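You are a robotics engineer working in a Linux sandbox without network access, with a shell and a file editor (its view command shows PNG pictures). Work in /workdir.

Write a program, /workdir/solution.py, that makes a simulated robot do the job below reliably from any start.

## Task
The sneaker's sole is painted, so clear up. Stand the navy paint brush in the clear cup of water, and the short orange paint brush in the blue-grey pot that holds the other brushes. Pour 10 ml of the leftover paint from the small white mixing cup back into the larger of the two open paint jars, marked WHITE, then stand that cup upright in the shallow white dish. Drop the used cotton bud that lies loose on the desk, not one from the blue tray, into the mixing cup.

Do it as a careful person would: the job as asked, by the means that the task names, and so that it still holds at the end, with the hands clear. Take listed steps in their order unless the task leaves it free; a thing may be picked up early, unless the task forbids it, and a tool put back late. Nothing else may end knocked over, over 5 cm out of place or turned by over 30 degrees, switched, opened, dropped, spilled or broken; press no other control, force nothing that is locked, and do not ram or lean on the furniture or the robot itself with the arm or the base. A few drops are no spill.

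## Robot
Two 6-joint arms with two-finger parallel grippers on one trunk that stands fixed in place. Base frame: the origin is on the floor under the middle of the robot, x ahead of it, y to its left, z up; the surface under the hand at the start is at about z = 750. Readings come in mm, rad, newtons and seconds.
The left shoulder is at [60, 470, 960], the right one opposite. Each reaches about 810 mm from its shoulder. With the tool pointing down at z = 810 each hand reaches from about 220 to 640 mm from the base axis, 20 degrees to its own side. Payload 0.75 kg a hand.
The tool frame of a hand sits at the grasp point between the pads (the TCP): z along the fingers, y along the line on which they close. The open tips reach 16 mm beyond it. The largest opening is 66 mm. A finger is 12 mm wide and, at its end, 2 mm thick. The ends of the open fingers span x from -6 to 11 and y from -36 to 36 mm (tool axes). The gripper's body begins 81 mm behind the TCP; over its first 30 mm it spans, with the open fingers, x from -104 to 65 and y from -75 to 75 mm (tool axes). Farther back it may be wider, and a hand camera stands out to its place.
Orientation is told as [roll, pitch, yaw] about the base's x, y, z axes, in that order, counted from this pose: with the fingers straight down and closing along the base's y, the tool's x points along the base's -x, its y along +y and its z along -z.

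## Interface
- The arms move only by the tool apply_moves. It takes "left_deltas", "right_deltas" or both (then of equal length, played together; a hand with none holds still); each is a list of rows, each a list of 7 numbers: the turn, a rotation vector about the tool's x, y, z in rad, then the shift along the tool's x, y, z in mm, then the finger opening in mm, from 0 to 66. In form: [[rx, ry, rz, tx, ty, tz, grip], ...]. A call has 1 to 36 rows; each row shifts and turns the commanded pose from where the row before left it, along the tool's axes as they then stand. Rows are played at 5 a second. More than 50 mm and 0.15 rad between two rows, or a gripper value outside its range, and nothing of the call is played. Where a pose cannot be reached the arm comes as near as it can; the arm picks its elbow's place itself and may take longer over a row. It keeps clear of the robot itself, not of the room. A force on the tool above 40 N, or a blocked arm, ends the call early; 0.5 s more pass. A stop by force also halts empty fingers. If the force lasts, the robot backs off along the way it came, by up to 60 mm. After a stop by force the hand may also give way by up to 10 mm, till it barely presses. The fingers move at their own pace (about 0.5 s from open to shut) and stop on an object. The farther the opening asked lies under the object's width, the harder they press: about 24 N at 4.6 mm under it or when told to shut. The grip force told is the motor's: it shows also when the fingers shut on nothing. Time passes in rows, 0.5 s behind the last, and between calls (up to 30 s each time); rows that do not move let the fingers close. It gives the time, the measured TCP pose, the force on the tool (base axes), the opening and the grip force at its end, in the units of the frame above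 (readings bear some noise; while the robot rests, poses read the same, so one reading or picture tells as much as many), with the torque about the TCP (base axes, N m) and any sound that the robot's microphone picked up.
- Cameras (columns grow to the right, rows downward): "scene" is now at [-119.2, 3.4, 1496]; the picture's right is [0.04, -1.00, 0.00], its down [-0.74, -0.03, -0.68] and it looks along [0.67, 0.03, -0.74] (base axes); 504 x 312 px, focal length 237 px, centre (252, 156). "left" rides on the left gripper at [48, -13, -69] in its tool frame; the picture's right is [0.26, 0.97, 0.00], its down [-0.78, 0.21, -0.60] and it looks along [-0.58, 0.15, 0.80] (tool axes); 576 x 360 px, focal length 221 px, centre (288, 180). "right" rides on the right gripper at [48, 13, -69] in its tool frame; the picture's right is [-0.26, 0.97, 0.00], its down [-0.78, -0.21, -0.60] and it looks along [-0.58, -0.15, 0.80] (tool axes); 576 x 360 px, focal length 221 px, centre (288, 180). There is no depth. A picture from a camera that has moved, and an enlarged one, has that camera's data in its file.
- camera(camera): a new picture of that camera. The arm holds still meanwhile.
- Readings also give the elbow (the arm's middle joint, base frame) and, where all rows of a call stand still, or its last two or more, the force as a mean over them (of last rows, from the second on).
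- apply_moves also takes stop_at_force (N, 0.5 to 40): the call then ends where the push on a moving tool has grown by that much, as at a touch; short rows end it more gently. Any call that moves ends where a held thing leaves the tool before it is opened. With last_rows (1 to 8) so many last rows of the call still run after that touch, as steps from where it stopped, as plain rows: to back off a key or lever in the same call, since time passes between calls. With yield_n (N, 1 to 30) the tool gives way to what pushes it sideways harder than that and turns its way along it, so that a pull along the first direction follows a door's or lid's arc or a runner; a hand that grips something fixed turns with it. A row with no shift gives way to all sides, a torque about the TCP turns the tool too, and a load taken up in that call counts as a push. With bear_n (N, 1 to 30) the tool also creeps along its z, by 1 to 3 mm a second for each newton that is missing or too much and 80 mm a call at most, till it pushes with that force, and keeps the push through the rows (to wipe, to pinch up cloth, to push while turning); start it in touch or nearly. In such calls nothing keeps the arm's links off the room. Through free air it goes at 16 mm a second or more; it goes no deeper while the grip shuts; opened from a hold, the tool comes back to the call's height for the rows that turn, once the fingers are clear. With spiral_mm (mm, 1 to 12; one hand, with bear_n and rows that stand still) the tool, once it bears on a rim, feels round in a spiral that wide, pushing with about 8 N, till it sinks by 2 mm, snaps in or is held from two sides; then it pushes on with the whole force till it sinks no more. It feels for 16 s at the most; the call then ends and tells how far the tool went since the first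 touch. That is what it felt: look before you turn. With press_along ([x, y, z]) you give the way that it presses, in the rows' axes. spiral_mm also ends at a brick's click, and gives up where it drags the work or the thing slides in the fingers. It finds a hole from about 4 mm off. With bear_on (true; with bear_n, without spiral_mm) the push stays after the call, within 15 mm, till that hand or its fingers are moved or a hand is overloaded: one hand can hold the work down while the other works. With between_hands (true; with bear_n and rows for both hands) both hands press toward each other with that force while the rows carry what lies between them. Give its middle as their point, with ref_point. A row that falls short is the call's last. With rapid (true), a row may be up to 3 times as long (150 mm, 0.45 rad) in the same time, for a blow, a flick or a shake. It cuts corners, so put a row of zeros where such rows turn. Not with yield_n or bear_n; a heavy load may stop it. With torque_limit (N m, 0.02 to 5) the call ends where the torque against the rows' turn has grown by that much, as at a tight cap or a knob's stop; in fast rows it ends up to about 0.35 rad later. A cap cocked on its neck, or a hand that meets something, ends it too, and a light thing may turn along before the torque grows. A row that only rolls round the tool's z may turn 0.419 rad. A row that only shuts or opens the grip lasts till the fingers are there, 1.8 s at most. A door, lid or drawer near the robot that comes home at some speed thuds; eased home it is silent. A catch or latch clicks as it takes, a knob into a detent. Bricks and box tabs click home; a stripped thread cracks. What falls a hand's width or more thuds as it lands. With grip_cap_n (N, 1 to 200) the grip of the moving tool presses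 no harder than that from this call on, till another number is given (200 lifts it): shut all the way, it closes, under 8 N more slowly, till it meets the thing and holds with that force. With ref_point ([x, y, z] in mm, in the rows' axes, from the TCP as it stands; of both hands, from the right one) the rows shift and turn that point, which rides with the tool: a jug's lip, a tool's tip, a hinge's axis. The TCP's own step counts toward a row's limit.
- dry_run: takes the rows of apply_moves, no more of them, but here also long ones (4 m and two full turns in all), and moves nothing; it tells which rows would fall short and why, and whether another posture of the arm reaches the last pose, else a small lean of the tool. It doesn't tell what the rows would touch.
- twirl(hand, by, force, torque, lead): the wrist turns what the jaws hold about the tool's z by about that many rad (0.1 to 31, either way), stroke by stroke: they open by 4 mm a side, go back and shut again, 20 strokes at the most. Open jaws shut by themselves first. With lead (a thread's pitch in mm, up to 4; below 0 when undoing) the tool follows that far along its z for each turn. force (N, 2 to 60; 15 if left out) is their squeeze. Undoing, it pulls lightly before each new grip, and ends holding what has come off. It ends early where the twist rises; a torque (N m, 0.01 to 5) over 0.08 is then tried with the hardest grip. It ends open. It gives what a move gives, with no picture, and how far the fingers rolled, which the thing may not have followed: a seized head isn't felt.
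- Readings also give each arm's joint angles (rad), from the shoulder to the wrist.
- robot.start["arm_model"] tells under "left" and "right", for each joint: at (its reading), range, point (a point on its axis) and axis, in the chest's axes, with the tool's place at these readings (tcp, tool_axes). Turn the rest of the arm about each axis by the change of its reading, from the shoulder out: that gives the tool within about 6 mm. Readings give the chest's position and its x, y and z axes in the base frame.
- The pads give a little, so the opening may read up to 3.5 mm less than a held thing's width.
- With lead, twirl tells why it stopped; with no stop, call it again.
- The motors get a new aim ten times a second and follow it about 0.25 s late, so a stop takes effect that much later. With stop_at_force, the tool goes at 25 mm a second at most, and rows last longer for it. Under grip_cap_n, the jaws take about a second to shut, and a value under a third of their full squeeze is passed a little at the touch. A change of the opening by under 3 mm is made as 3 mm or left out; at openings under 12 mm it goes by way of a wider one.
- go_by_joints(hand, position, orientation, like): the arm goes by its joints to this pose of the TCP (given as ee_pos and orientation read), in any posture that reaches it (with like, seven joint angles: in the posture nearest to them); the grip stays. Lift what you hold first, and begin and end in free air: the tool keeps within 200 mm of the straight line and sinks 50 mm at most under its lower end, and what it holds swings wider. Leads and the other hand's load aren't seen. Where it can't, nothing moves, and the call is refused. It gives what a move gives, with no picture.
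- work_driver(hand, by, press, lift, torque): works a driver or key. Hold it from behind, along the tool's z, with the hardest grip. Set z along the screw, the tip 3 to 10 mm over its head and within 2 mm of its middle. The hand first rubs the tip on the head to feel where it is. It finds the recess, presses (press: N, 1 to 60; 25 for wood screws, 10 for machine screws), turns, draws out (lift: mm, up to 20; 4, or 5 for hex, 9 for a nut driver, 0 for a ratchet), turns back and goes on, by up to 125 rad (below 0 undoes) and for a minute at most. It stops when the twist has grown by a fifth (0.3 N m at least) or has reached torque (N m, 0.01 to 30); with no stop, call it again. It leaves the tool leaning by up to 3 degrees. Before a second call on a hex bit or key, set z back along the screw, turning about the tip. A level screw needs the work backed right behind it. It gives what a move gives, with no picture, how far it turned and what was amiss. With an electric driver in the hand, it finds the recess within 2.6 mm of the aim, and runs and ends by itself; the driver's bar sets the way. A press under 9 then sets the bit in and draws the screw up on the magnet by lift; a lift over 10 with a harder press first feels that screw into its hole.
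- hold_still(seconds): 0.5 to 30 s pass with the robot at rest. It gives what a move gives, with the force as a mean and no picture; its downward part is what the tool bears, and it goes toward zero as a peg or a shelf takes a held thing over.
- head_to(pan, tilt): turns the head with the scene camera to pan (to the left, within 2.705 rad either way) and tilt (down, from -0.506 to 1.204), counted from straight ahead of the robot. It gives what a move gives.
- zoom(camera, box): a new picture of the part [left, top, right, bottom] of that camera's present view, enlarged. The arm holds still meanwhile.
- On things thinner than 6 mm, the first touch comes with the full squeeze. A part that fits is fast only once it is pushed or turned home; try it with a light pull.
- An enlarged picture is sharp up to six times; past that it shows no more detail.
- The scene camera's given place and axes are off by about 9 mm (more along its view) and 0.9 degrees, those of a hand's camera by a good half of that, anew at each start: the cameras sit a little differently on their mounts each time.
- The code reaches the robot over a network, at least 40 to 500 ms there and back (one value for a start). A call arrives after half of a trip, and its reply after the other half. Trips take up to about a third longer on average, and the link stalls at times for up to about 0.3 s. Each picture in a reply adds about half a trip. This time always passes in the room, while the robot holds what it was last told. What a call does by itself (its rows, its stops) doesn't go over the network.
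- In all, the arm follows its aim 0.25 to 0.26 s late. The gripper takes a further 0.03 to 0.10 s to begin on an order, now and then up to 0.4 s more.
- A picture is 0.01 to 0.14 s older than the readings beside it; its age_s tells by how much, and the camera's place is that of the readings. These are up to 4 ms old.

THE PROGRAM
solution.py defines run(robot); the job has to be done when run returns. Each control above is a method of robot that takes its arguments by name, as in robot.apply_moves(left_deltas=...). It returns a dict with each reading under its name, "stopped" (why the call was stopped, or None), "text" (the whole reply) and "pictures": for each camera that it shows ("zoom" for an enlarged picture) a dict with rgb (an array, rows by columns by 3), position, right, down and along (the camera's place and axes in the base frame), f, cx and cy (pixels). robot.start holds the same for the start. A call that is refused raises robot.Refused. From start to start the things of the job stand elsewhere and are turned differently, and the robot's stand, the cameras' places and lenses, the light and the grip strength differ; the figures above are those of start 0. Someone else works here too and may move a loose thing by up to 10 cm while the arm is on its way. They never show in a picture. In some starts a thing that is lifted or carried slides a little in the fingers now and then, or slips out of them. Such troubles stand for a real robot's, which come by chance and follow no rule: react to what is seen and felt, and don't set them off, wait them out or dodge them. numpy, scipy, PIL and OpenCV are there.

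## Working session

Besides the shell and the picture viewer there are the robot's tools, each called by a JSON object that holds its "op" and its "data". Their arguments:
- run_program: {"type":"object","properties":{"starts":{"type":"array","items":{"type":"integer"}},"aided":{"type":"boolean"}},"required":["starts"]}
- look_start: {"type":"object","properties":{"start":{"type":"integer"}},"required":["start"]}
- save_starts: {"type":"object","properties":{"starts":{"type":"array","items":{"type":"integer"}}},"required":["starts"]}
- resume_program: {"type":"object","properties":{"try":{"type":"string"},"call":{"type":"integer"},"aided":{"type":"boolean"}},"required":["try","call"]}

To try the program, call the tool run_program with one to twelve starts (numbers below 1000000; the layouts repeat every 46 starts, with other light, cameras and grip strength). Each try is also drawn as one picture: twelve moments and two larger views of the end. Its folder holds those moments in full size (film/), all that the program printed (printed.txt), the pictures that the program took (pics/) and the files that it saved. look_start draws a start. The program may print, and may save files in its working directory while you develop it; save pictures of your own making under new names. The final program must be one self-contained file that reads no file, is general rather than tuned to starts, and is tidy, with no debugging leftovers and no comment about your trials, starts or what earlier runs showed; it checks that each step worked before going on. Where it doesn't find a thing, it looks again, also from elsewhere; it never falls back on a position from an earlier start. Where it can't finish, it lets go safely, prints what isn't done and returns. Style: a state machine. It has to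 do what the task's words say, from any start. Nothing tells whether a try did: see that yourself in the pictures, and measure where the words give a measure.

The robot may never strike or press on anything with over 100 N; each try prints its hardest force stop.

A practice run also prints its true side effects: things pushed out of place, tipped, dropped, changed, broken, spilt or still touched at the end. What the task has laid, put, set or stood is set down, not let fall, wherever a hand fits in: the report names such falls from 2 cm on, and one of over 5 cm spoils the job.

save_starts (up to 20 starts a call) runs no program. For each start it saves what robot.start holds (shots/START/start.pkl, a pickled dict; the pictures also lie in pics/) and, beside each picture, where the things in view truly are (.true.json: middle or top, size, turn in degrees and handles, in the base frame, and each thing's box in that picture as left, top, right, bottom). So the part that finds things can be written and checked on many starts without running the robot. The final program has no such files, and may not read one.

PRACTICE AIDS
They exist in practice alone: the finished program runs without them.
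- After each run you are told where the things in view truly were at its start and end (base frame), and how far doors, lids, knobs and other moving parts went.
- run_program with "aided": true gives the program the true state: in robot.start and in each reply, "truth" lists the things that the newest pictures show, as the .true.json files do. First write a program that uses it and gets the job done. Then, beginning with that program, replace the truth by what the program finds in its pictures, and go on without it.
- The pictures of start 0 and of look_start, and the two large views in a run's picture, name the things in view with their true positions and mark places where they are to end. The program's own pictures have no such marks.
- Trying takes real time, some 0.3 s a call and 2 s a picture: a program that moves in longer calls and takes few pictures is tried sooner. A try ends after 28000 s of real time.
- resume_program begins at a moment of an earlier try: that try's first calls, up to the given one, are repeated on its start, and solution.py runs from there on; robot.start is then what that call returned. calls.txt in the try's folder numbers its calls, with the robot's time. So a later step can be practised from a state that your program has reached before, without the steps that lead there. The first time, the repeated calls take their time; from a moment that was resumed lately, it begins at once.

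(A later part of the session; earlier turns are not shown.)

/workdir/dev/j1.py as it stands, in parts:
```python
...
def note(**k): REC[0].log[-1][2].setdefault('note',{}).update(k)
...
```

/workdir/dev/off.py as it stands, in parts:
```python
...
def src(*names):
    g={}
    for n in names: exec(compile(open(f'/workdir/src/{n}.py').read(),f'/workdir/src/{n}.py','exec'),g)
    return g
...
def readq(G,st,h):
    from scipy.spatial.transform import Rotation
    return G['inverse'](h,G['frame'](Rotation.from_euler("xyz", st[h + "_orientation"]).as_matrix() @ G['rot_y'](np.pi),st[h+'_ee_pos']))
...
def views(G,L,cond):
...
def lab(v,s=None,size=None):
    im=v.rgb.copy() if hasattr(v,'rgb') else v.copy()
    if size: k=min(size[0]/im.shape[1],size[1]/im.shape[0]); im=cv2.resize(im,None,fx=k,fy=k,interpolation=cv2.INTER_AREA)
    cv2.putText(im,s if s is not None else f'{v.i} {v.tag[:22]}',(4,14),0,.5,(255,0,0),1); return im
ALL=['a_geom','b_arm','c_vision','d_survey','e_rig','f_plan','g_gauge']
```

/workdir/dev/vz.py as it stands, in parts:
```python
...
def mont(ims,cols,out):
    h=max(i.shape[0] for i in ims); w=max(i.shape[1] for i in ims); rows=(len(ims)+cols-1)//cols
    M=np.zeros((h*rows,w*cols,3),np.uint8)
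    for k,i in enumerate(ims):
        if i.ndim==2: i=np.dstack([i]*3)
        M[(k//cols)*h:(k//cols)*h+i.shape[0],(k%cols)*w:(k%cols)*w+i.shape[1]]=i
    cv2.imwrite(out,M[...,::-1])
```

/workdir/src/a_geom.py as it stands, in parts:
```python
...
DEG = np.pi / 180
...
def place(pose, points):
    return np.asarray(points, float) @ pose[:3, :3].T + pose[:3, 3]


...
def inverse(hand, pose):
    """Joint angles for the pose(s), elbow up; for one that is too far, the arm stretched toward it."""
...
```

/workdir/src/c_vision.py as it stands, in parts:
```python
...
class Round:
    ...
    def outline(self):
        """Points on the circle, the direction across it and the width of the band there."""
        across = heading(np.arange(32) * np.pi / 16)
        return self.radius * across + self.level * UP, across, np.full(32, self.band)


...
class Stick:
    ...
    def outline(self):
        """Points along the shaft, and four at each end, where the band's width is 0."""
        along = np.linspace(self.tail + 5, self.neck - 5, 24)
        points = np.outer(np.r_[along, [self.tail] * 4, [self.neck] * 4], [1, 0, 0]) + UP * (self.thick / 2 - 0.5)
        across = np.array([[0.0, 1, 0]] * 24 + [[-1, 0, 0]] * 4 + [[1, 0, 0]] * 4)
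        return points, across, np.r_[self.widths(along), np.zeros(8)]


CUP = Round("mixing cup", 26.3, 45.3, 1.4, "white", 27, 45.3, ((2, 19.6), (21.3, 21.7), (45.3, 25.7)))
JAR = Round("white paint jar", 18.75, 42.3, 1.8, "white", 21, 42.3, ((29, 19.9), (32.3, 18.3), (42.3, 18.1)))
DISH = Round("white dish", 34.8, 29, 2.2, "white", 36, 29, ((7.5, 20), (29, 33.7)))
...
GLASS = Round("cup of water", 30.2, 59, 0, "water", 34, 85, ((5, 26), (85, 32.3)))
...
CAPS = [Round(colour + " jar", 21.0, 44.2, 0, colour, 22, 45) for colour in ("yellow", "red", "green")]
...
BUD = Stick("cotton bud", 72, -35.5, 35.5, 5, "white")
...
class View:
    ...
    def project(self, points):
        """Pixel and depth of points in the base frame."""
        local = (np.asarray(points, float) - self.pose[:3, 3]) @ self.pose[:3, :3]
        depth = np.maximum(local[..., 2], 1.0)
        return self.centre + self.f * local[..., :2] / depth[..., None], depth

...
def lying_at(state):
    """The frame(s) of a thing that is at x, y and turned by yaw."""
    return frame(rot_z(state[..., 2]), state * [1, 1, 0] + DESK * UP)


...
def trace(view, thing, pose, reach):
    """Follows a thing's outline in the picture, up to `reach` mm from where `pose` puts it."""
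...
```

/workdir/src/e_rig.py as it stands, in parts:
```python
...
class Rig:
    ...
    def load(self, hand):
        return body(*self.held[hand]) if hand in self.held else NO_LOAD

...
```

View /workdir/tmp/a.png

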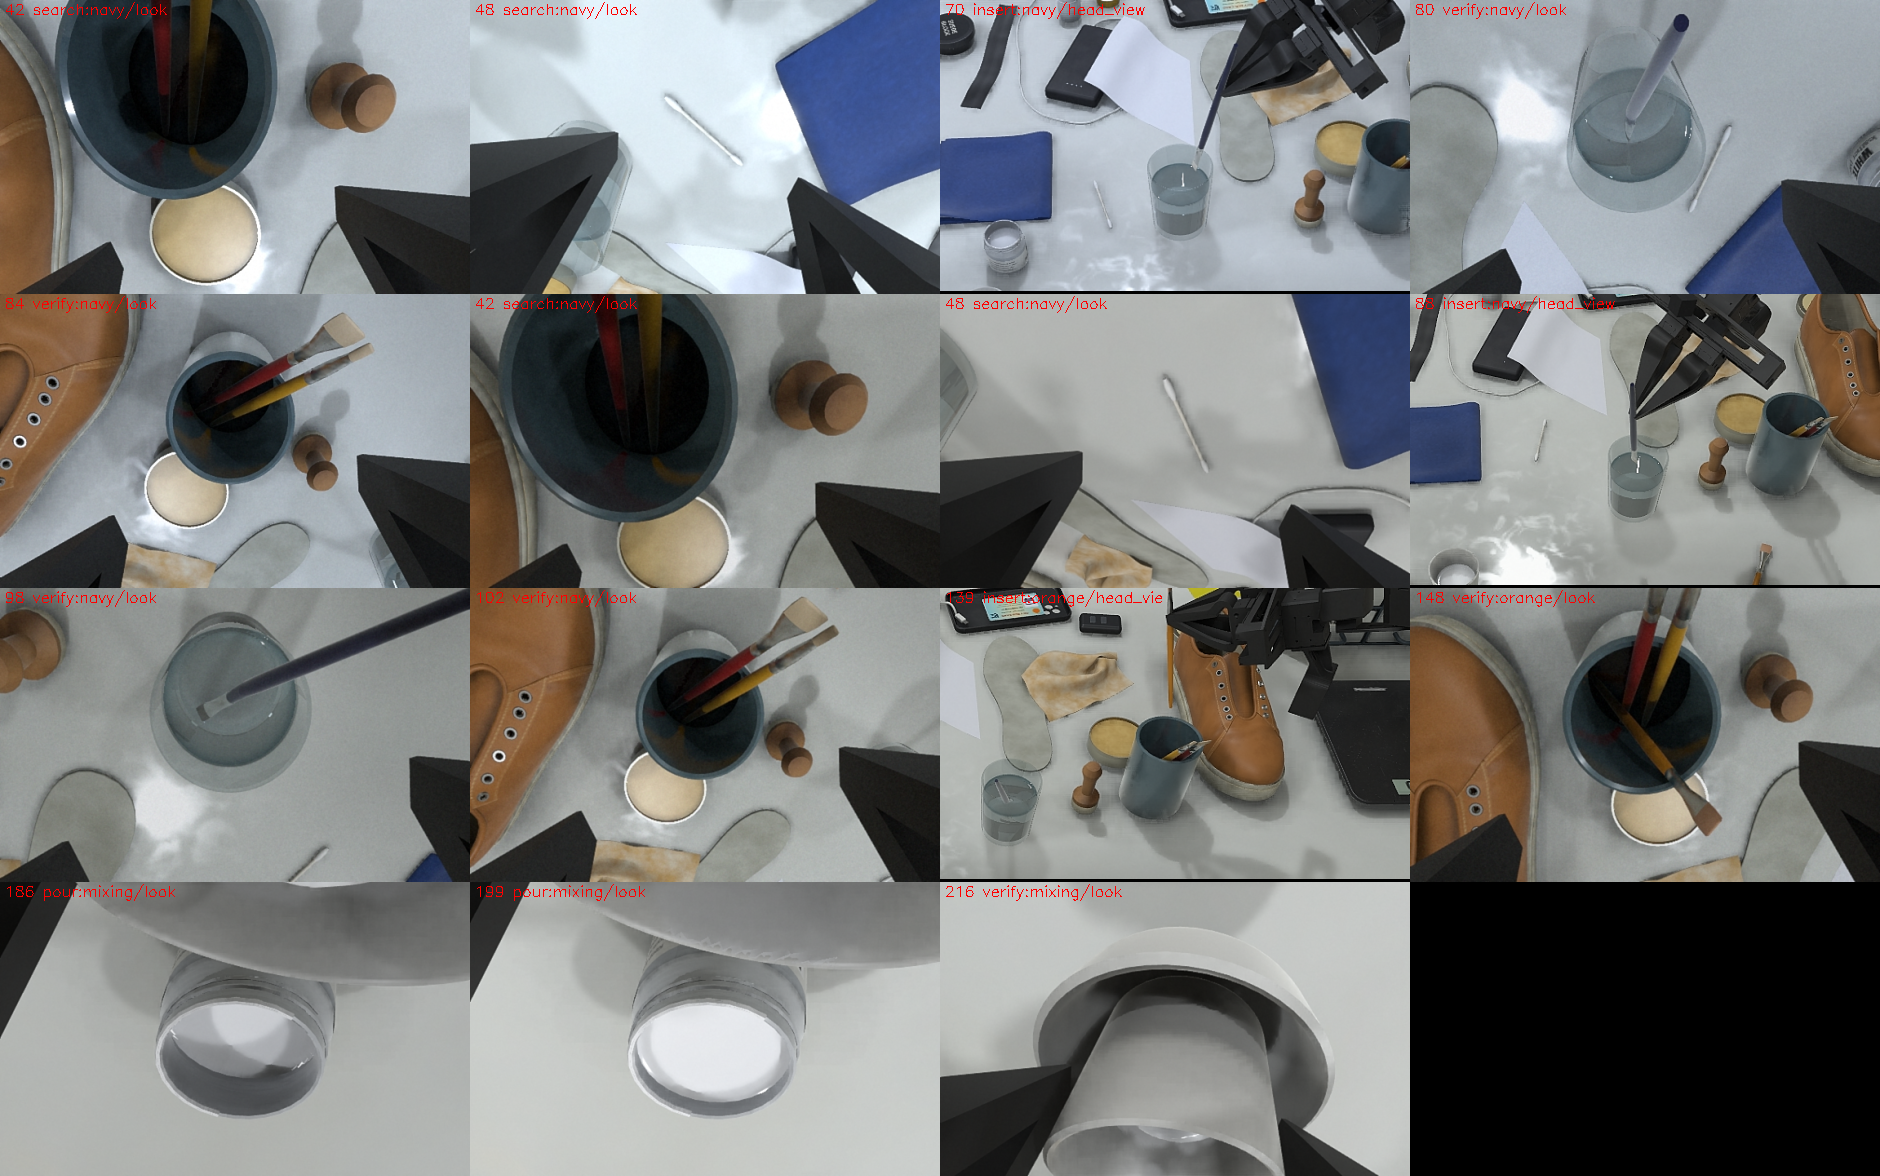

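```bash
cd /workdir && cat > solution.py <<'E'
import numpy as np
from scipy.spatial.transform import Rotation
def run(robot):
    o=robot.start
    def show(o): print(o['clock'],o['right_ee_pos'],o['right_contact_force'],o['right_grip_width'],o['stopped'] if 'stopped' in o else '', [l for l in o.get('text','').split('\n') if not l.startswith(('left','right','chest','head','clock'))])
    R=Rotation.from_euler('xyz',o['right_orientation']).as_matrix()@np.diag([-1,1,-1.]); down=R.T@[0,0,-1.]
    show(o)
    for n,f in((3,2),(6,2),(8,4)):
        show(robot.apply_moves(right_deltas=[[0,0,0,0,0,0,24]]*n,bear_n=f,press_along=down.tolist()))
        show(robot.hold_still(seconds=.5))
        show(robot.apply_moves(right_deltas=[[0,0,0,*(-down*5),24]]*5))
        show(robot.apply_moves(right_deltas=[[0,0,0,*(down*4),24]]*4))
    show(robot.apply_moves(right_deltas=[[0,0,0,0,0,0,24]]*6+[[0,0,0,0,0,0,0]]*4,bear_n=3,press_along=down.tolist()))
    show(robot.apply_moves(right_deltas=[[0,0,0,*(-down*8),0]]*6))
E
```

```text
(no output)
```

{"op": "resume_program", "data": {"try": "010_start2", "call": 74}}

```text
start 2: the program ran to its end; ended at 158 s after 14 calls; force stops 1, the hardest at 40 N; side effects: none; picture: runs/011_start2/film.png
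truly, at the start (base frame, mm): navy paint brush middle [303.0, -379.0, 753.0], turned -15.0 degrees; rinsing cup middle [457.0, -94.0, 793.0], turned 133.0 degrees; short orange paint brush middle [324.0, -217.0, 753.0], turned -22.0 degrees; brush pot middle [505.0, -275.0, 800.0], turned 180.0 degrees; mixing cup middle [335.0, 107.0, 773.0], turned 68.0 degrees; white paint jar middle [318.0, 179.0, 771.0], turned -171.0 degrees; white paint dish middle [328.0, 353.0, 764.0], turned -180.0 degrees; cotton bud middle [561.0, 17.0, 752.0], turned -10.0 degrees; red paint brush middle [485.0, -282.0, 838.0], turned 179.0 degrees; yellow paint brush middle [484.0, -269.0, 837.0], turned -178.0 degrees; wax dauber middle [492.0, -192.0, 785.0], turned 180.0 degrees; yellow jar cap middle [484.0, 296.0, 789.0], turned -90.0 degrees; open wax tin middle [590.0, -245.0, 760.0], turned 180.0 degrees; folded cleaning cloth middle [555.0, 160.0, 753.0], its own corners [[617.0, 230.0, 751.0], [610.0, 230.0, 753.0], [611.0, 226.0, 754.0], [615.0, 223.0, 756.0]], 27% lying open; yellow paint jar middle [484.0, 296.0, 771.0], turned -90.0 degrees; red jar cap middle [547.0, 316.0, 789.0], turned -90.0 degrees
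truly, at the end (base frame, mm): navy paint brush middle [303.0, -379.0, 753.0], turned -15.0 degrees; rinsing cup middle [457.0, -94.0, 793.0], turned 133.0 degrees; short orange paint brush middle [324.0, -217.0, 753.0], turned -22.0 degrees; brush pot middle [505.0, -275.0, 800.0], turned 180.0 degrees; mixing cup middle [335.0, 107.0, 773.0], turned 68.0 degrees; white paint jar middle [318.0, 179.0, 771.0], turned -171.0 degrees; white paint dish middle [328.0, 353.0, 764.0], turned -180.0 degrees; cotton bud middle [561.0, 17.0, 752.0], turned -10.0 degrees; right desk drawer middle [309.0, -485.0, 633.0], slid to 0.0 (shut 0.0, open 220.0); wax dauber middle [492.0, -192.0, 785.0], turned 180.0 degrees; black jar cap middle [486.0, 372.0, 789.0], turned -90.0 degrees; open wax tin middle [590.0, -245.0, 760.0], turned 180.0 degrees; black paint jar middle [486.0, 372.0, 771.0], turned -90.0 degrees; brown sneaker middle [629.0, -385.0, 801.0], turned -176.0 degrees; yellow jar cap middle [484.0, 296.0, 789.0], turned -90.0 degrees; sponge middle [520.0, 580.0, 766.0]
truly, parts that move: kitchen scale tare button slides from 0 (shut) to 2 (open) mm: -0 at the start, -0 to -0 on the way, -0 at the end; right desk drawer slides from 0 (shut) to 220 (open) mm: 0 at the start, 0 to 0 on the way, 0 at the end
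133.3 [273.8, -359.2, 774.3] [2.6, 3.7, 6.7] 24.1 None ['stops so far: 1, the hardest at 40 N']
134.7 [273.0, -360.0, 772.4] [-0.4, -1.1, 6.3] 24.1 None ['stops so far: 1, the hardest at 40 N']
136.0 [272.5, -359.9, 772.1] [-1.5, -3.1, 5.3] 24.1 None ['stops so far: 1, the hardest at 40 N']
137.8 [269.3, -362.9, 790.0] [-0.7, 1.3, -10.1] 24.1 None ['stops so far: 1, the hardest at 40 N']
139.4 [272.4, -360.7, 781.5] [-0.9, -1.6, 6.6] 24.1 None ['stops so far: 1, the hardest at 40 N']
141.4 [272.2, -360.8, 778.0] [-0.3, -2.1, 6.9] 24.1 None ['stops so far: 1, the hardest at 40 N']
142.7 [272.1, -360.7, 777.9] [-1.4, -2.0, 6.1] 24.1 None ['stops so far: 1, the hardest at 40 N']
144.5 [268.6, -363.0, 795.5] [-0.2, 0.7, -10.4] 24.1 None ['stops so far: 1, the hardest at 40 N']
146.1 [272.2, -360.4, 787.1] [0.9, -0.3, 7.0] 24.1 None ['stops so far: 1, the hardest at 40 N']
148.5 [272.1, -359.9, 778.4] [-0.8, 0.3, 6.1] 24.1 None ['stops so far: 1, the hardest at 40 N']
149.8 [272.0, -359.9, 778.3] [-1.2, 0.2, 6.2] 24.1 None ['stops so far: 1, the hardest at 40 N']
151.6 [268.4, -362.5, 796.5] [0.8, 0.6, -10.4] 24.1 None ['stops so far: 1, the hardest at 40 N']
153.2 [272.1, -359.9, 787.1] [-0.7, 0.2, 6.2] 24.1 None ['stops so far: 1, the hardest at 40 N']
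156.3 [271.2, -360.8, 779.6] [-1.4, -2.3, 6.5] 0.0 None ['stops so far: 1, the hardest at 40 N']
158.3 [268.1, -363.8, 820.2] [0.8, -2.4, -11.7] 0.0 None ['stops so far: 1, the hardest at 40 N']
```

```bash
cd /workdir && cat > solution.py <<'E'
import numpy as np
from scipy.spatial.transform import Rotation
def run(robot):
    o=robot.start
    def show(o): print(o['clock'],o['right_ee_pos'],o['right_contact_force'],o['right_grip_width'],o['stopped'] if 'stopped' in o else '', [l for l in o.get('text','').split('\n') if not l.startswith(('left','right','chest','head','clock','stops'))])
    R=Rotation.from_euler('xyz',o['right_orientation']).as_matrix()@np.diag([-1,1,-1.]); down=R.T@[0,0,-1.]
    for n,f in((20,2),(18,4)):
        show(robot.apply_moves(right_deltas=[[0,0,0,0,0,0,24]]*n,bear_n=f,press_along=down.tolist()))
        show(robot.hold_still(seconds=.5))
        show(robot.apply_moves(right_deltas=[[0,0,0,*(-down*5),24]]*5))
        show(robot.apply_moves(right_deltas=[[0,0,0,*(down*4),24]]*4))
    show(robot.apply_moves(right_deltas=[[0,0,0,0,0,0,24]]*20+[[0,0,0,0,0,0,0]]*6,bear_n=3,press_along=down.tolist()))
    show(robot.apply_moves(right_deltas=[[0,0,0,*(-down*8),0]]*6))
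E
```

```text
(no output)
```

{"op": "resume_program", "data": {"try": "010_start2", "call": 74}}

```text
start 2: the program ran to its end; ended at 161 s after 10 calls; force stops 0; side effects: brush flat is still touched; picture: runs/012_start2/film.png
truly, at the start (base frame, mm): navy paint brush middle [303.0, -379.0, 753.0], turned -15.0 degrees; rinsing cup middle [457.0, -94.0, 793.0], turned 133.0 degrees; short orange paint brush middle [324.0, -217.0, 753.0], turned -22.0 degrees; brush pot middle [505.0, -275.0, 800.0], turned 180.0 degrees; mixing cup middle [335.0, 107.0, 773.0], turned 68.0 degrees; white paint jar middle [318.0, 179.0, 771.0], turned -171.0 degrees; white paint dish middle [328.0, 353.0, 764.0], turned -180.0 degrees; cotton bud middle [561.0, 17.0, 752.0], turned -10.0 degrees; red paint brush middle [485.0, -282.0, 838.0], turned 179.0 degrees; yellow paint brush middle [484.0, -269.0, 837.0], turned -178.0 degrees; wax dauber middle [492.0, -192.0, 785.0], turned 180.0 degrees; yellow jar cap middle [484.0, 296.0, 789.0], turned -90.0 degrees; open wax tin middle [590.0, -245.0, 760.0], turned 180.0 degrees; folded cleaning cloth middle [555.0, 160.0, 753.0], its own corners [[617.0, 230.0, 751.0], [610.0, 230.0, 753.0], [611.0, 226.0, 754.0], [615.0, 223.0, 756.0]], 27% lying open; yellow paint jar middle [484.0, 296.0, 771.0], turned -90.0 degrees; red jar cap middle [547.0, 316.0, 789.0], turned -90.0 degrees
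truly, at the end (base frame, mm): navy paint brush middle [292.0, -389.0, 793.0], turned -30.0 degrees; rinsing cup middle [457.0, -94.0, 793.0], turned 133.0 degrees; short orange paint brush middle [324.0, -217.0, 753.0], turned -22.0 degrees; brush pot middle [505.0, -275.0, 800.0], turned 180.0 degrees; mixing cup middle [335.0, 107.0, 773.0], turned 68.0 degrees; white paint jar middle [318.0, 179.0, 771.0], turned -171.0 degrees; white paint dish middle [328.0, 353.0, 764.0], turned -180.0 degrees; right desk drawer middle [309.0, -485.0, 633.0], slid to 0.0 (shut 0.0, open 220.0); wax dauber middle [492.0, -192.0, 785.0], turned 180.0 degrees; black jar cap middle [486.0, 372.0, 789.0], turned -90.0 degrees; open wax tin middle [590.0, -245.0, 760.0], turned 180.0 degrees; black paint jar middle [486.0, 372.0, 771.0], turned -90.0 degrees; brown sneaker middle [629.0, -385.0, 801.0], turned -176.0 degrees; yellow jar cap middle [484.0, 296.0, 789.0], turned -90.0 degrees; sponge middle [520.0, 580.0, 766.0]; yellow paint jar middle [484.0, 296.0, 771.0], turned -90.0 degrees
truly, parts that move: right desk drawer slides from 0 (shut) to 220 (open) mm: 0 at the start, 0 to 0 on the way, 0 at the end
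138.1 [272.3, -360.7, 769.8] [-2.7, -3.9, 9.2] 23.7 None []
139.4 [272.3, -360.7, 769.8] [-3.0, -3.3, 10.0] 23.6 None []
141.2 [269.6, -362.8, 787.4] [1.5, 1.3, -11.1] 24.1 None []
142.8 [272.2, -361.0, 778.7] [-1.7, -1.3, 6.1] 24.1 None []
147.2 [272.6, -360.4, 769.9] [-3.8, -0.9, 14.5] 23.6 None []
148.5 [272.7, -360.3, 769.9] [-4.9, -1.1, 14.1] 23.6 None []
150.3 [269.6, -362.4, 786.6] [2.4, 1.8, -11.1] 24.1 None []
152.0 [272.6, -359.9, 777.8] [1.3, 0.8, 7.3] 24.1 None []
159.0 [272.0, -360.5, 768.1] [-2.8, 2.3, 9.8] 4.6 None []
161.0 [267.3, -363.9, 808.8] [-1.2, -2.1, -10.6] 4.6 None []
```

```bash
cd /workdir && grep -A1 "== pick:mixing\|== pick:cotton" runs/010_start0/dbg.txt | grep look | cut -c1-120; cat > tmp/t.py <<'E'
from off import *
G=src(*ALL); globals().update(G)
ims=[]
for run in('010_start0',):
    L=load(run)
    V=views(G,L,lambda t,n,k:(t.startswith('pick:mixing/look') and n=='camera'))[:1]+views(G,L,lambda t,n,k:(t.startswith('gauge') and n=='zoom'))[:3]+views(G,L,lambda t,n,k:(t.startswith('pick:cotton/look') and n=='camera'))[:1]+views(G,L,lambda t,n,k:(t.startswith('search') and n=='zoom'))[1:2]
    for v in V:
        th=BUD if 'cotton' in v.tag or 'search' in v.tag else CUP; st=v.note['marks'][th.name]; u=v.project(place(lying_at(st),th.outline()[0]))[0]; c=u.mean(0); r=np.ptp(u,axis=0).max()*.7; k=600/(2*r)
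        im=cv2.warpAffine(v.rgb,np.array([[k,0,300-k*c[0]+k/2],[0,k,300-k*c[1]+k/2]]),(600,600),flags=cv2.INTER_CUBIC)
        for p in (u-c)*k+300: cv2.circle(im,tuple(p.round().astype(int)),1,(255,0,0),-1)
        s=trace(v,th,lying_at(st),2.5); ims.append(lab(im,'%.2f %.2f'%(s.quality,s.shown)))
mont(ims,3,'tmp/a.png')
E
./py tmp/t.py
```

```text
   look l cup 0.18/0.9/2.1 jar 0.66/1.0/2.3 dish 0.88/0.4/2.4 yellow 0.45/0.4/1.9 red 0.96/0.5/1.7 green 0.98/0.5/1.3 bu
   look l jar 1.00/0.7/1.7 dish 0.89/0.4/2.3 yellow 0.71/0.4/2.2 red 0.98/0.5/1.7 green 0.96/0.5/0.9 cup 0.47/1.0/1.3
   look l jar 1.00/0.8/0.5 dish 0.76/0.4/2.3 yellow 0.57/0.4/1.9 red 0.98/0.5/1.7 green 0.91/0.5/1.8 bud 0.05/0.6/1.6 cu
   look l jar 1.00/0.9/0.4 dish 0.86/0.4/1.7 yellow 0.75/0.3/1.9 red 0.97/0.5/2.3 green 0.91/0.5/0.9 bud 0.07/0.6/2.3 cu
   look l jar 1.00/0.9/0.6 dish 0.84/0.4/1.7 yellow 0.75/0.4/1.9 red 0.97/0.5/1.7 green 0.90/0.5/0.9 bud 0.06/0.6/2.2 cu
   look l jar 1.00/0.9/0.6 dish 0.87/0.4/1.7 yellow 0.78/0.4/1.9 red 0.93/0.5/2.3 green 0.91/0.5/1.3 bud 0.07/0.7/2.4 cu
   look l water 0.94/0.3/1.2 bud 0.15/1.0/2.3
   look l water 0.59/0.3/2.2 bud 0.15/0.9/2.3
   look l bud 0.11/0.9/0.4
   look l water 0.54/0.3/2.1 bud 0.16/0.9/2.1
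   look l water 0.58/0.3/2.1 bud 0.14/1.0/2.1
   look l water 0.95/0.3/0.4 bud 0.12/0.9/0.8
```

View /workdir/tmp/a.png

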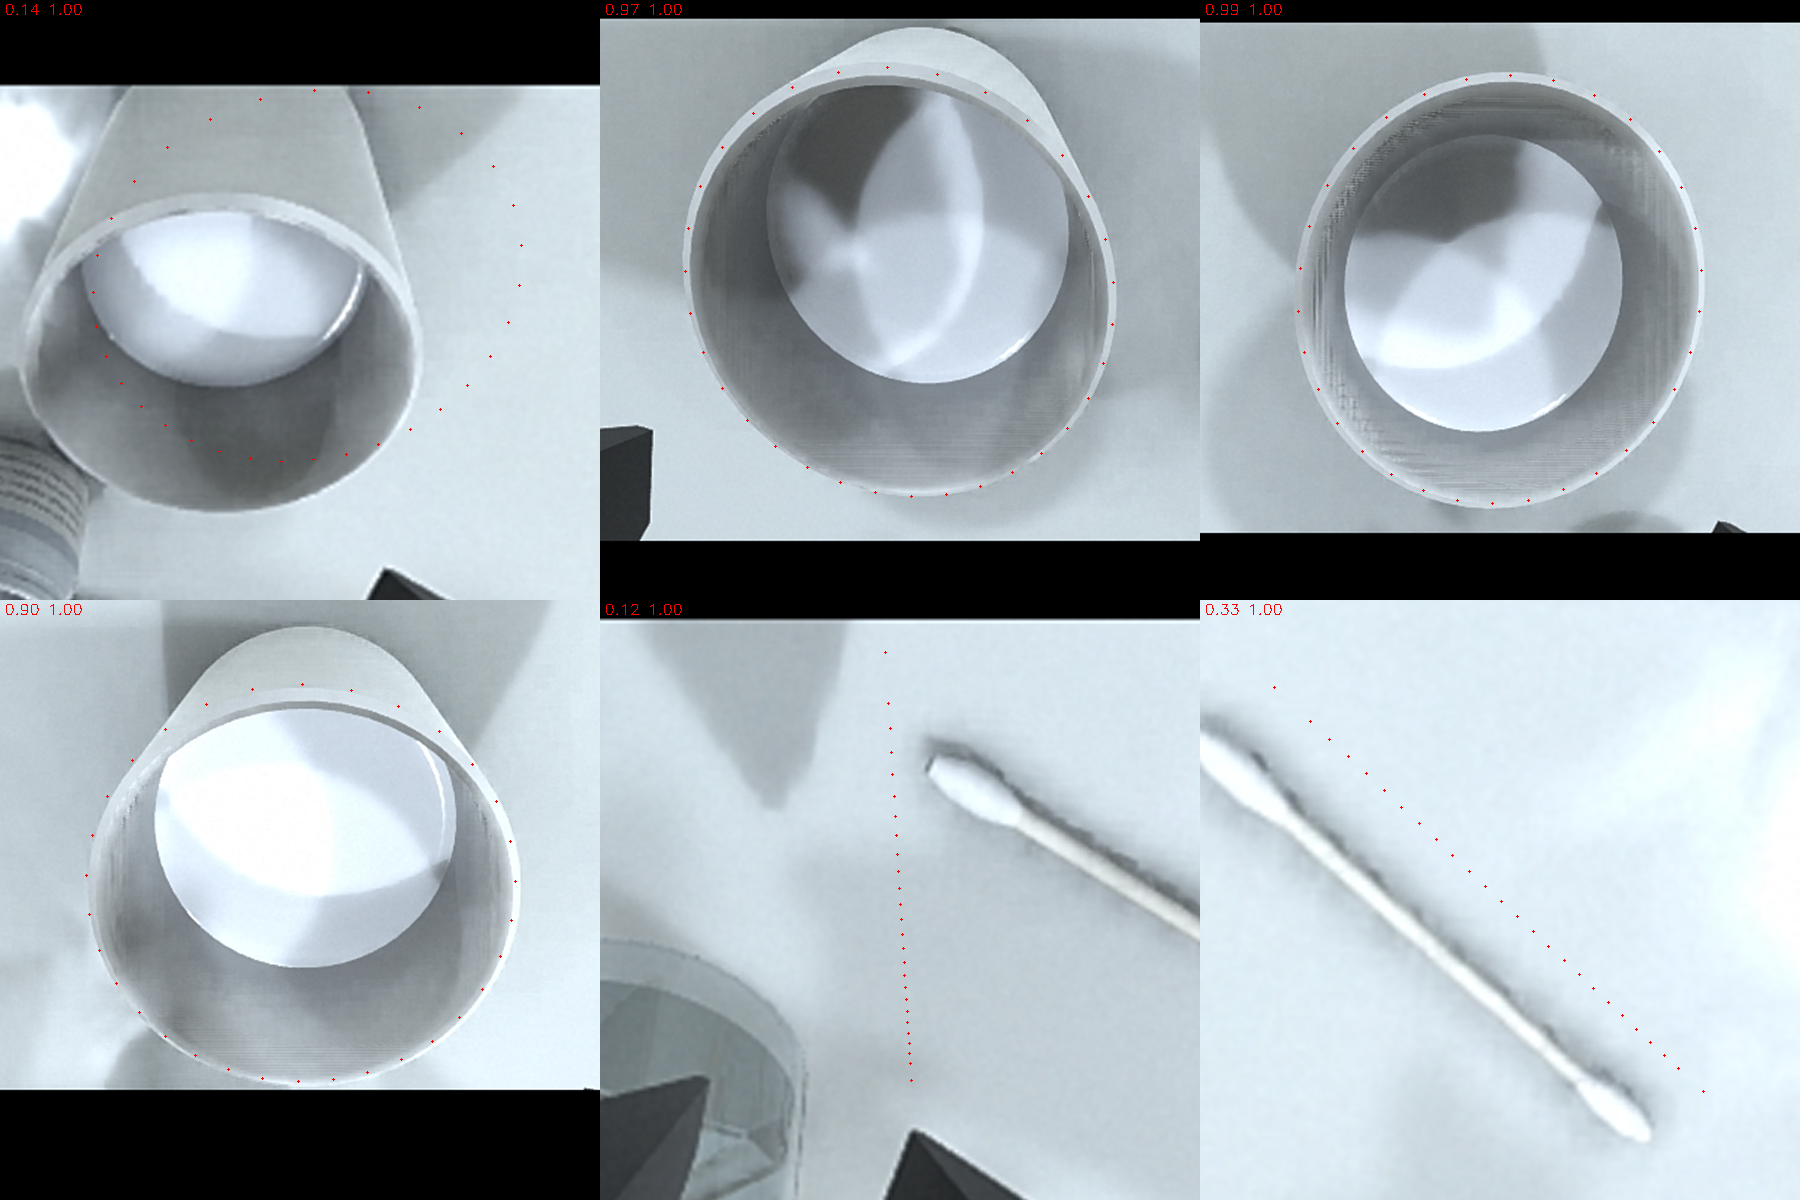

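```bash
cd /workdir && cat > tmp/t.py <<'E'
from off import *
G=src(*ALL); globals().update(G)
L=load('010_start0')
V=views(G,L,lambda t,n,k:n=='camera' and 'look' in t)
for v in V:
    N=v.note; M=N['marks']; q=readq(G,L[v.i-1][2],v.cam)
    print(v.i,v.tag[:14],v.cam[0],'cup',M.get(CUP.name)[:2].round(0),'bud',M.get(BUD.name,np.zeros(3)).round(1),'off',((inverse(v.cam,N['tools'][v.cam])-q)/DEG).round(1),'q',q.round(1))
V=[v for v in V if v.tag.startswith('pick:mix')]
class S: marks={}; x=np.zeros(0)
ims=[]
for v in V[:2]:
    im=v.rgb.copy()
    for th in [CUP,JAR,DISH,*CAPS,BUD,GLASS]:
        u,z=v.project(place(lying_at(v.note['marks'][th.name]),th.outline()[0]))
        for p in u[z>5]: cv2.circle(im,tuple(np.clip(p,-999,999).round().astype(int)),1,(255,0,0),-1)
    ims.append(cv2.resize(im,None,fx=1.5,fy=1.5))
mont(ims,2,'tmp/a.png')
E
./py tmp/t.py
```

```text
41 search:navy/lo r cup [340. 185.] bud [0. 0. 0.] off [-0.2 -0.2  0.5 -0.5  0.8  1.7] q [ 0.5  0.8  0.8  0.   1.6 -0. ]
47 search:navy/lo l cup [340. 185.] bud [514.   84.   -2.8] off [-1.4 -2.8  3.2  5.4 -2.1  4.9] q [ 0.7  0.8  1.1 -0.1  1.2 -0.1]
55 pick:navy/look r cup [339. 185.] bud [500.5  42.1  -3.8] off [-0.3 -0.3  1.1 -0.5  0.4  2. ] q [ 0.1  0.3  2.3  1.3  0.7 -2.4]
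69 insert:navy/lo r cup [340. 187.] bud [501.1  44.4  -3.8] off [-0.2  0.1  0.5 -0.4  0.9  1.9] q [0.6 0.5 1.3 0.9 1.2 1.1]
79 verify:navy/lo r cup [340. 187.] bud [500.7  44.3  -3.8] off [-0.2  0.   0.4 -0.3  0.8  2.1] q [ 0.8  0.6  1.   0.   1.3 -0. ]
83 verify:navy/lo r cup [340. 186.] bud [500.7  43.7  -3.8] off [-0.1 -0.1  0.6 -0.4  0.6  2.2] q [ 0.5  0.5  1.1  0.   1.6 -0.6]
97 pick:orange/lo r cup [340. 186.] bud [500.7  43.7  -3.8] off [-0.2 -0.1  0.7 -0.5  0.7  2. ] q [ 1.3  0.8  1.1 -0.2  1.2  1.8]
109 pick:orange/lo r cup [340. 186.] bud [500.7  43.7  -3.8] off [-0.2 -0.1  0.7 -0.5  0.7  2. ] q [ 1.3  0.8  1.1 -0.2  1.2  1.8]
123 pick:orange/lo r cup [340. 186.] bud [500.7  43.7  -3.8] off [-0.2 -0.1  0.7 -0.5  0.7  2. ] q [ 1.3  0.8  1.1 -0.2  1.2  1.8]
135 pick:orange/lo r cup [340. 187.] bud [500.6  44.8  -3.8] off [-0.  -0.2  0.4 -0.7  0.9  2.5] q [ 1.3  0.8  1.1 -0.2  1.2  1.8]
151 pick:orange/lo r cup [340. 187.] bud [500.6  44.8  -3.8] off [-0.  -0.   0.4 -0.6  0.8  2.3] q [ 1.3  0.8  1.1 -0.2  1.2  1.8]
165 pick:orange/lo r cup [340. 187.] bud [500.6  44.8  -3.8] off [-0.  -0.   0.4 -0.6  0.8  2.3] q [ 1.2  0.8  1.1 -0.2  1.2  1.8]
183 gauge:mixing/l l cup [341. 185.] bud [499.9  42.6  -3.8] off [-1.9 -2.2  2.1  4.7 -2.   4.6] q [ 0.7  0.3  1.9  0.1  0.8 -1.1]
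187 gauge:mixing/l l cup [341. 185.] bud [499.9  42.8  -3.8] off [-1.5 -2.7  2.7  5.2 -1.7  4.6] q [ 0.8  0.5  1.6 -0.1  1.3 -0.1]
191 gauge:mixing/l l cup [342. 185.] bud [499.9  43.   -3.8] off [-1.  -2.6  2.8  5.4 -2.   4.4] q [ 0.9  0.3  1.9 -0.3  0.8  0.9]
197 pick:mixing/lo l cup [342. 185.] bud [499.2  41.3  -3.8] off [-1.1 -1.6  0.5  5.3 -1.4  5.2] q [ 1.   0.4  2.  -0.8  0.8  1.7]
213 pick:mixing/lo l cup [349. 182.] bud [498.9  40.5  -3.8] off [-1.  -0.  -0.   4.5 -0.9  4.6] q [ 1.   0.4  2.  -0.8  0.8  1.7]
229 pick:mixing/lo l cup [349. 182.] bud [498.7  40.1  -3.8] off [-1.   0.4 -0.5  4.4 -0.7  4.5] q [ 1.   0.3  2.  -0.8  0.8  1.7]
244 pick:mixing/lo l cup [353. 180.] bud [498.5  39.8  -3.8] off [-0.9  0.6 -0.7  4.3 -0.7  4.5] q [ 1.   0.3  2.  -0.8  0.8  1.7]
258 pick:mixing/lo l cup [353. 180.] bud [498.4  39.6  -3.8] off [-1.   0.6 -0.8  4.4 -0.9  4.4] q [ 1.   0.3  2.  -0.8  0.8  1.7]
270 pick:mixing/lo l cup [353. 180.] bud [498.3  39.4  -3.8] off [-0.9  0.7 -0.8  4.3 -0.9  4.6] q [ 1.   0.3  2.  -0.8  0.8  1.7]
287 search:cotton/ r cup [353. 180.] bud [498.   39.1  -3.8] off [-1.3 -0.2  0.4 -0.5  0.7  2.1] q [ 0.4  0.8  0.9  0.   1.6 -0. ]
293 search:cotton/ l cup [353. 179.] bud [498.   38.7  -3.8] off [-1.2  0.2 -1.3  3.8 -0.4  4.3] q [ 0.8  0.4  1.6 -0.1  1.3 -0.1]
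300 pick:cotton/lo l cup [353. 179.] bud [498.   38.7  -3.8] off [-1.1  0.4 -1.   4.3 -0.7  4.4] q [ 0.8  0.7  1.4  0.2  0.6 -0.6]
312 pick:cotton/lo l cup [353. 179.] bud [498.   38.7  -3.8] off [-1.1  0.4 -1.   4.3 -0.7  4.4] q [ 0.7  0.7  1.4  0.2  0.6 -0.6]
328 pick:cotton/lo l cup [353. 179.] bud [498.   38.7  -3.8] off [-1.1  0.4 -1.   4.3 -0.7  4.4] q [ 0.7  0.7  1.4  0.2  0.6 -0.6]
341 pick:cotton/lo l cup [353. 179.] bud [498.   38.7  -3.8] off [-1.1  0.4 -1.   4.3 -0.7  4.4] q [ 0.7  0.7  1.4  0.2  0.6 -0.6]
353 pick:cotton/lo l cup [353. 179.] bud [498.   38.7  -3.8] off [-1.1  0.4 -1.   4.3 -0.7  4.4] q [ 0.8  0.7  1.4  0.2  0.6 -0.6]
366 pick:cotton/lo l cup [353. 179.] bud [498.   38.7  -3.8] off [-1.1  0.4 -1.   4.3 -0.7  4.4] q [ 0.8  0.7  1.4  0.2  0.6 -0.6]
```

View /workdir/tmp/a.png

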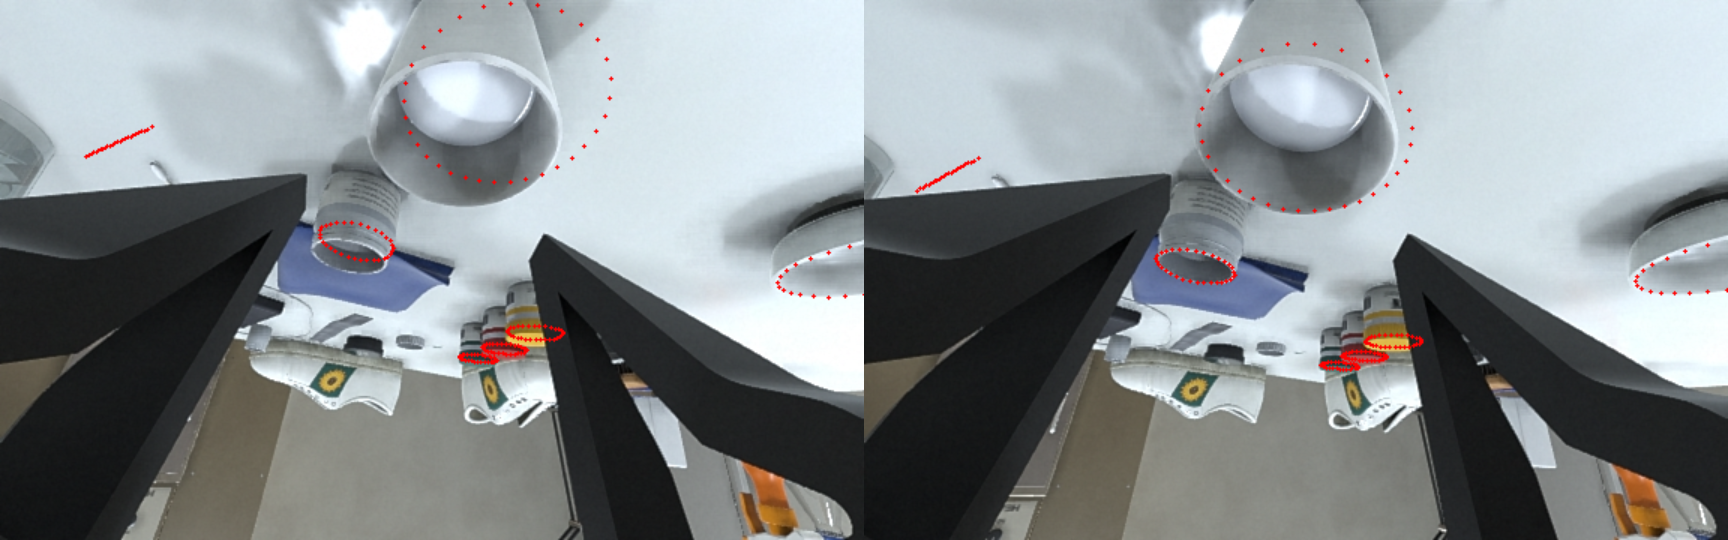

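```bash
cd /workdir; ls; ls src dev tmp runs | head -150; wc src/*.py; cat mk; cat py
```

```text
dev
mk
pics
py
runs
shots
solution.py
src
start0
tmp
dev:
base0.py
e1.py
e2.py
e3.py
fake.py
gt.py
j1.py
j2.py
kin0.py
lay.py
off.py
p1.py
p2.py
p3.py
rec.py
s1.py
vz.py

runs:
003_start0
004_start0
004_start17
005_start0
006_start0
006_start1
006_start2
006_start3
006_start4
006_start5
007_start0
008_start1
008_start2
008_start3
009_start2
010_start0
010_start2
011_start2
012_start2

src:
a_geom.py
b_arm.py
c_vision.py
d_survey.py
e_rig.py
f_plan.py
g_gauge.py
h_job.py

tmp:
004_start0.res
004_start0_left.jit
004_start0_left.png
004_start0_right.jit
004_start0_right.png
004_start17.res
004_start17_left.jit
004_start17_left.png
004_start17_right.jit
004_start17_right.png
a.png
b.png
b1.py
b2.py
c.png
c1.py
d1.py
dq_004_start0_left.png
dq_004_start0_right.png
dq_004_start17_left.png
dq_004_start17_right.png
h1.py
h2.py
head0.pkl
head1.pkl
head2.pkl
head3.pkl
head4.pkl
head5.pkl
l1.py
l2.py
l3.py
lag.py
lay.py
lev_008_start1.png
lev_008_start2.png
lev_008_start3.png
lev_009_start2.png
mont.py
o.txt
o1.txt
o17.txt
o2.txt
o3.txt
pl.py
pl2.py
t.py
t2.py
t3.py
t4.py
t5.py
t6.py
tr.py
v1.py
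v2.py
v3.py
v4.py
v5.py
v6.py
v7.py
v8.py
v9.py
  155   729  5332 src/a_geom.py
  100   473  4517 src/b_arm.py
  369  2425 18468 src/c_vision.py
  187  1160  9981 src/d_survey.py
  324  2040 17380 src/e_rig.py
  181  1342  9806 src/f_plan.py
   57   461  3655 src/g_gauge.py
  321  1287 13038 src/h_job.py
 1694  9917 82177 total
#!/bin/bash
cd /workdir; cat src/[a-h]_*.py "$@" > solution.py
#!/bin/bash
cd /workdir; PYTHONPATH=$PYTHONPATH:/workdir/dev exec python "$@"
```

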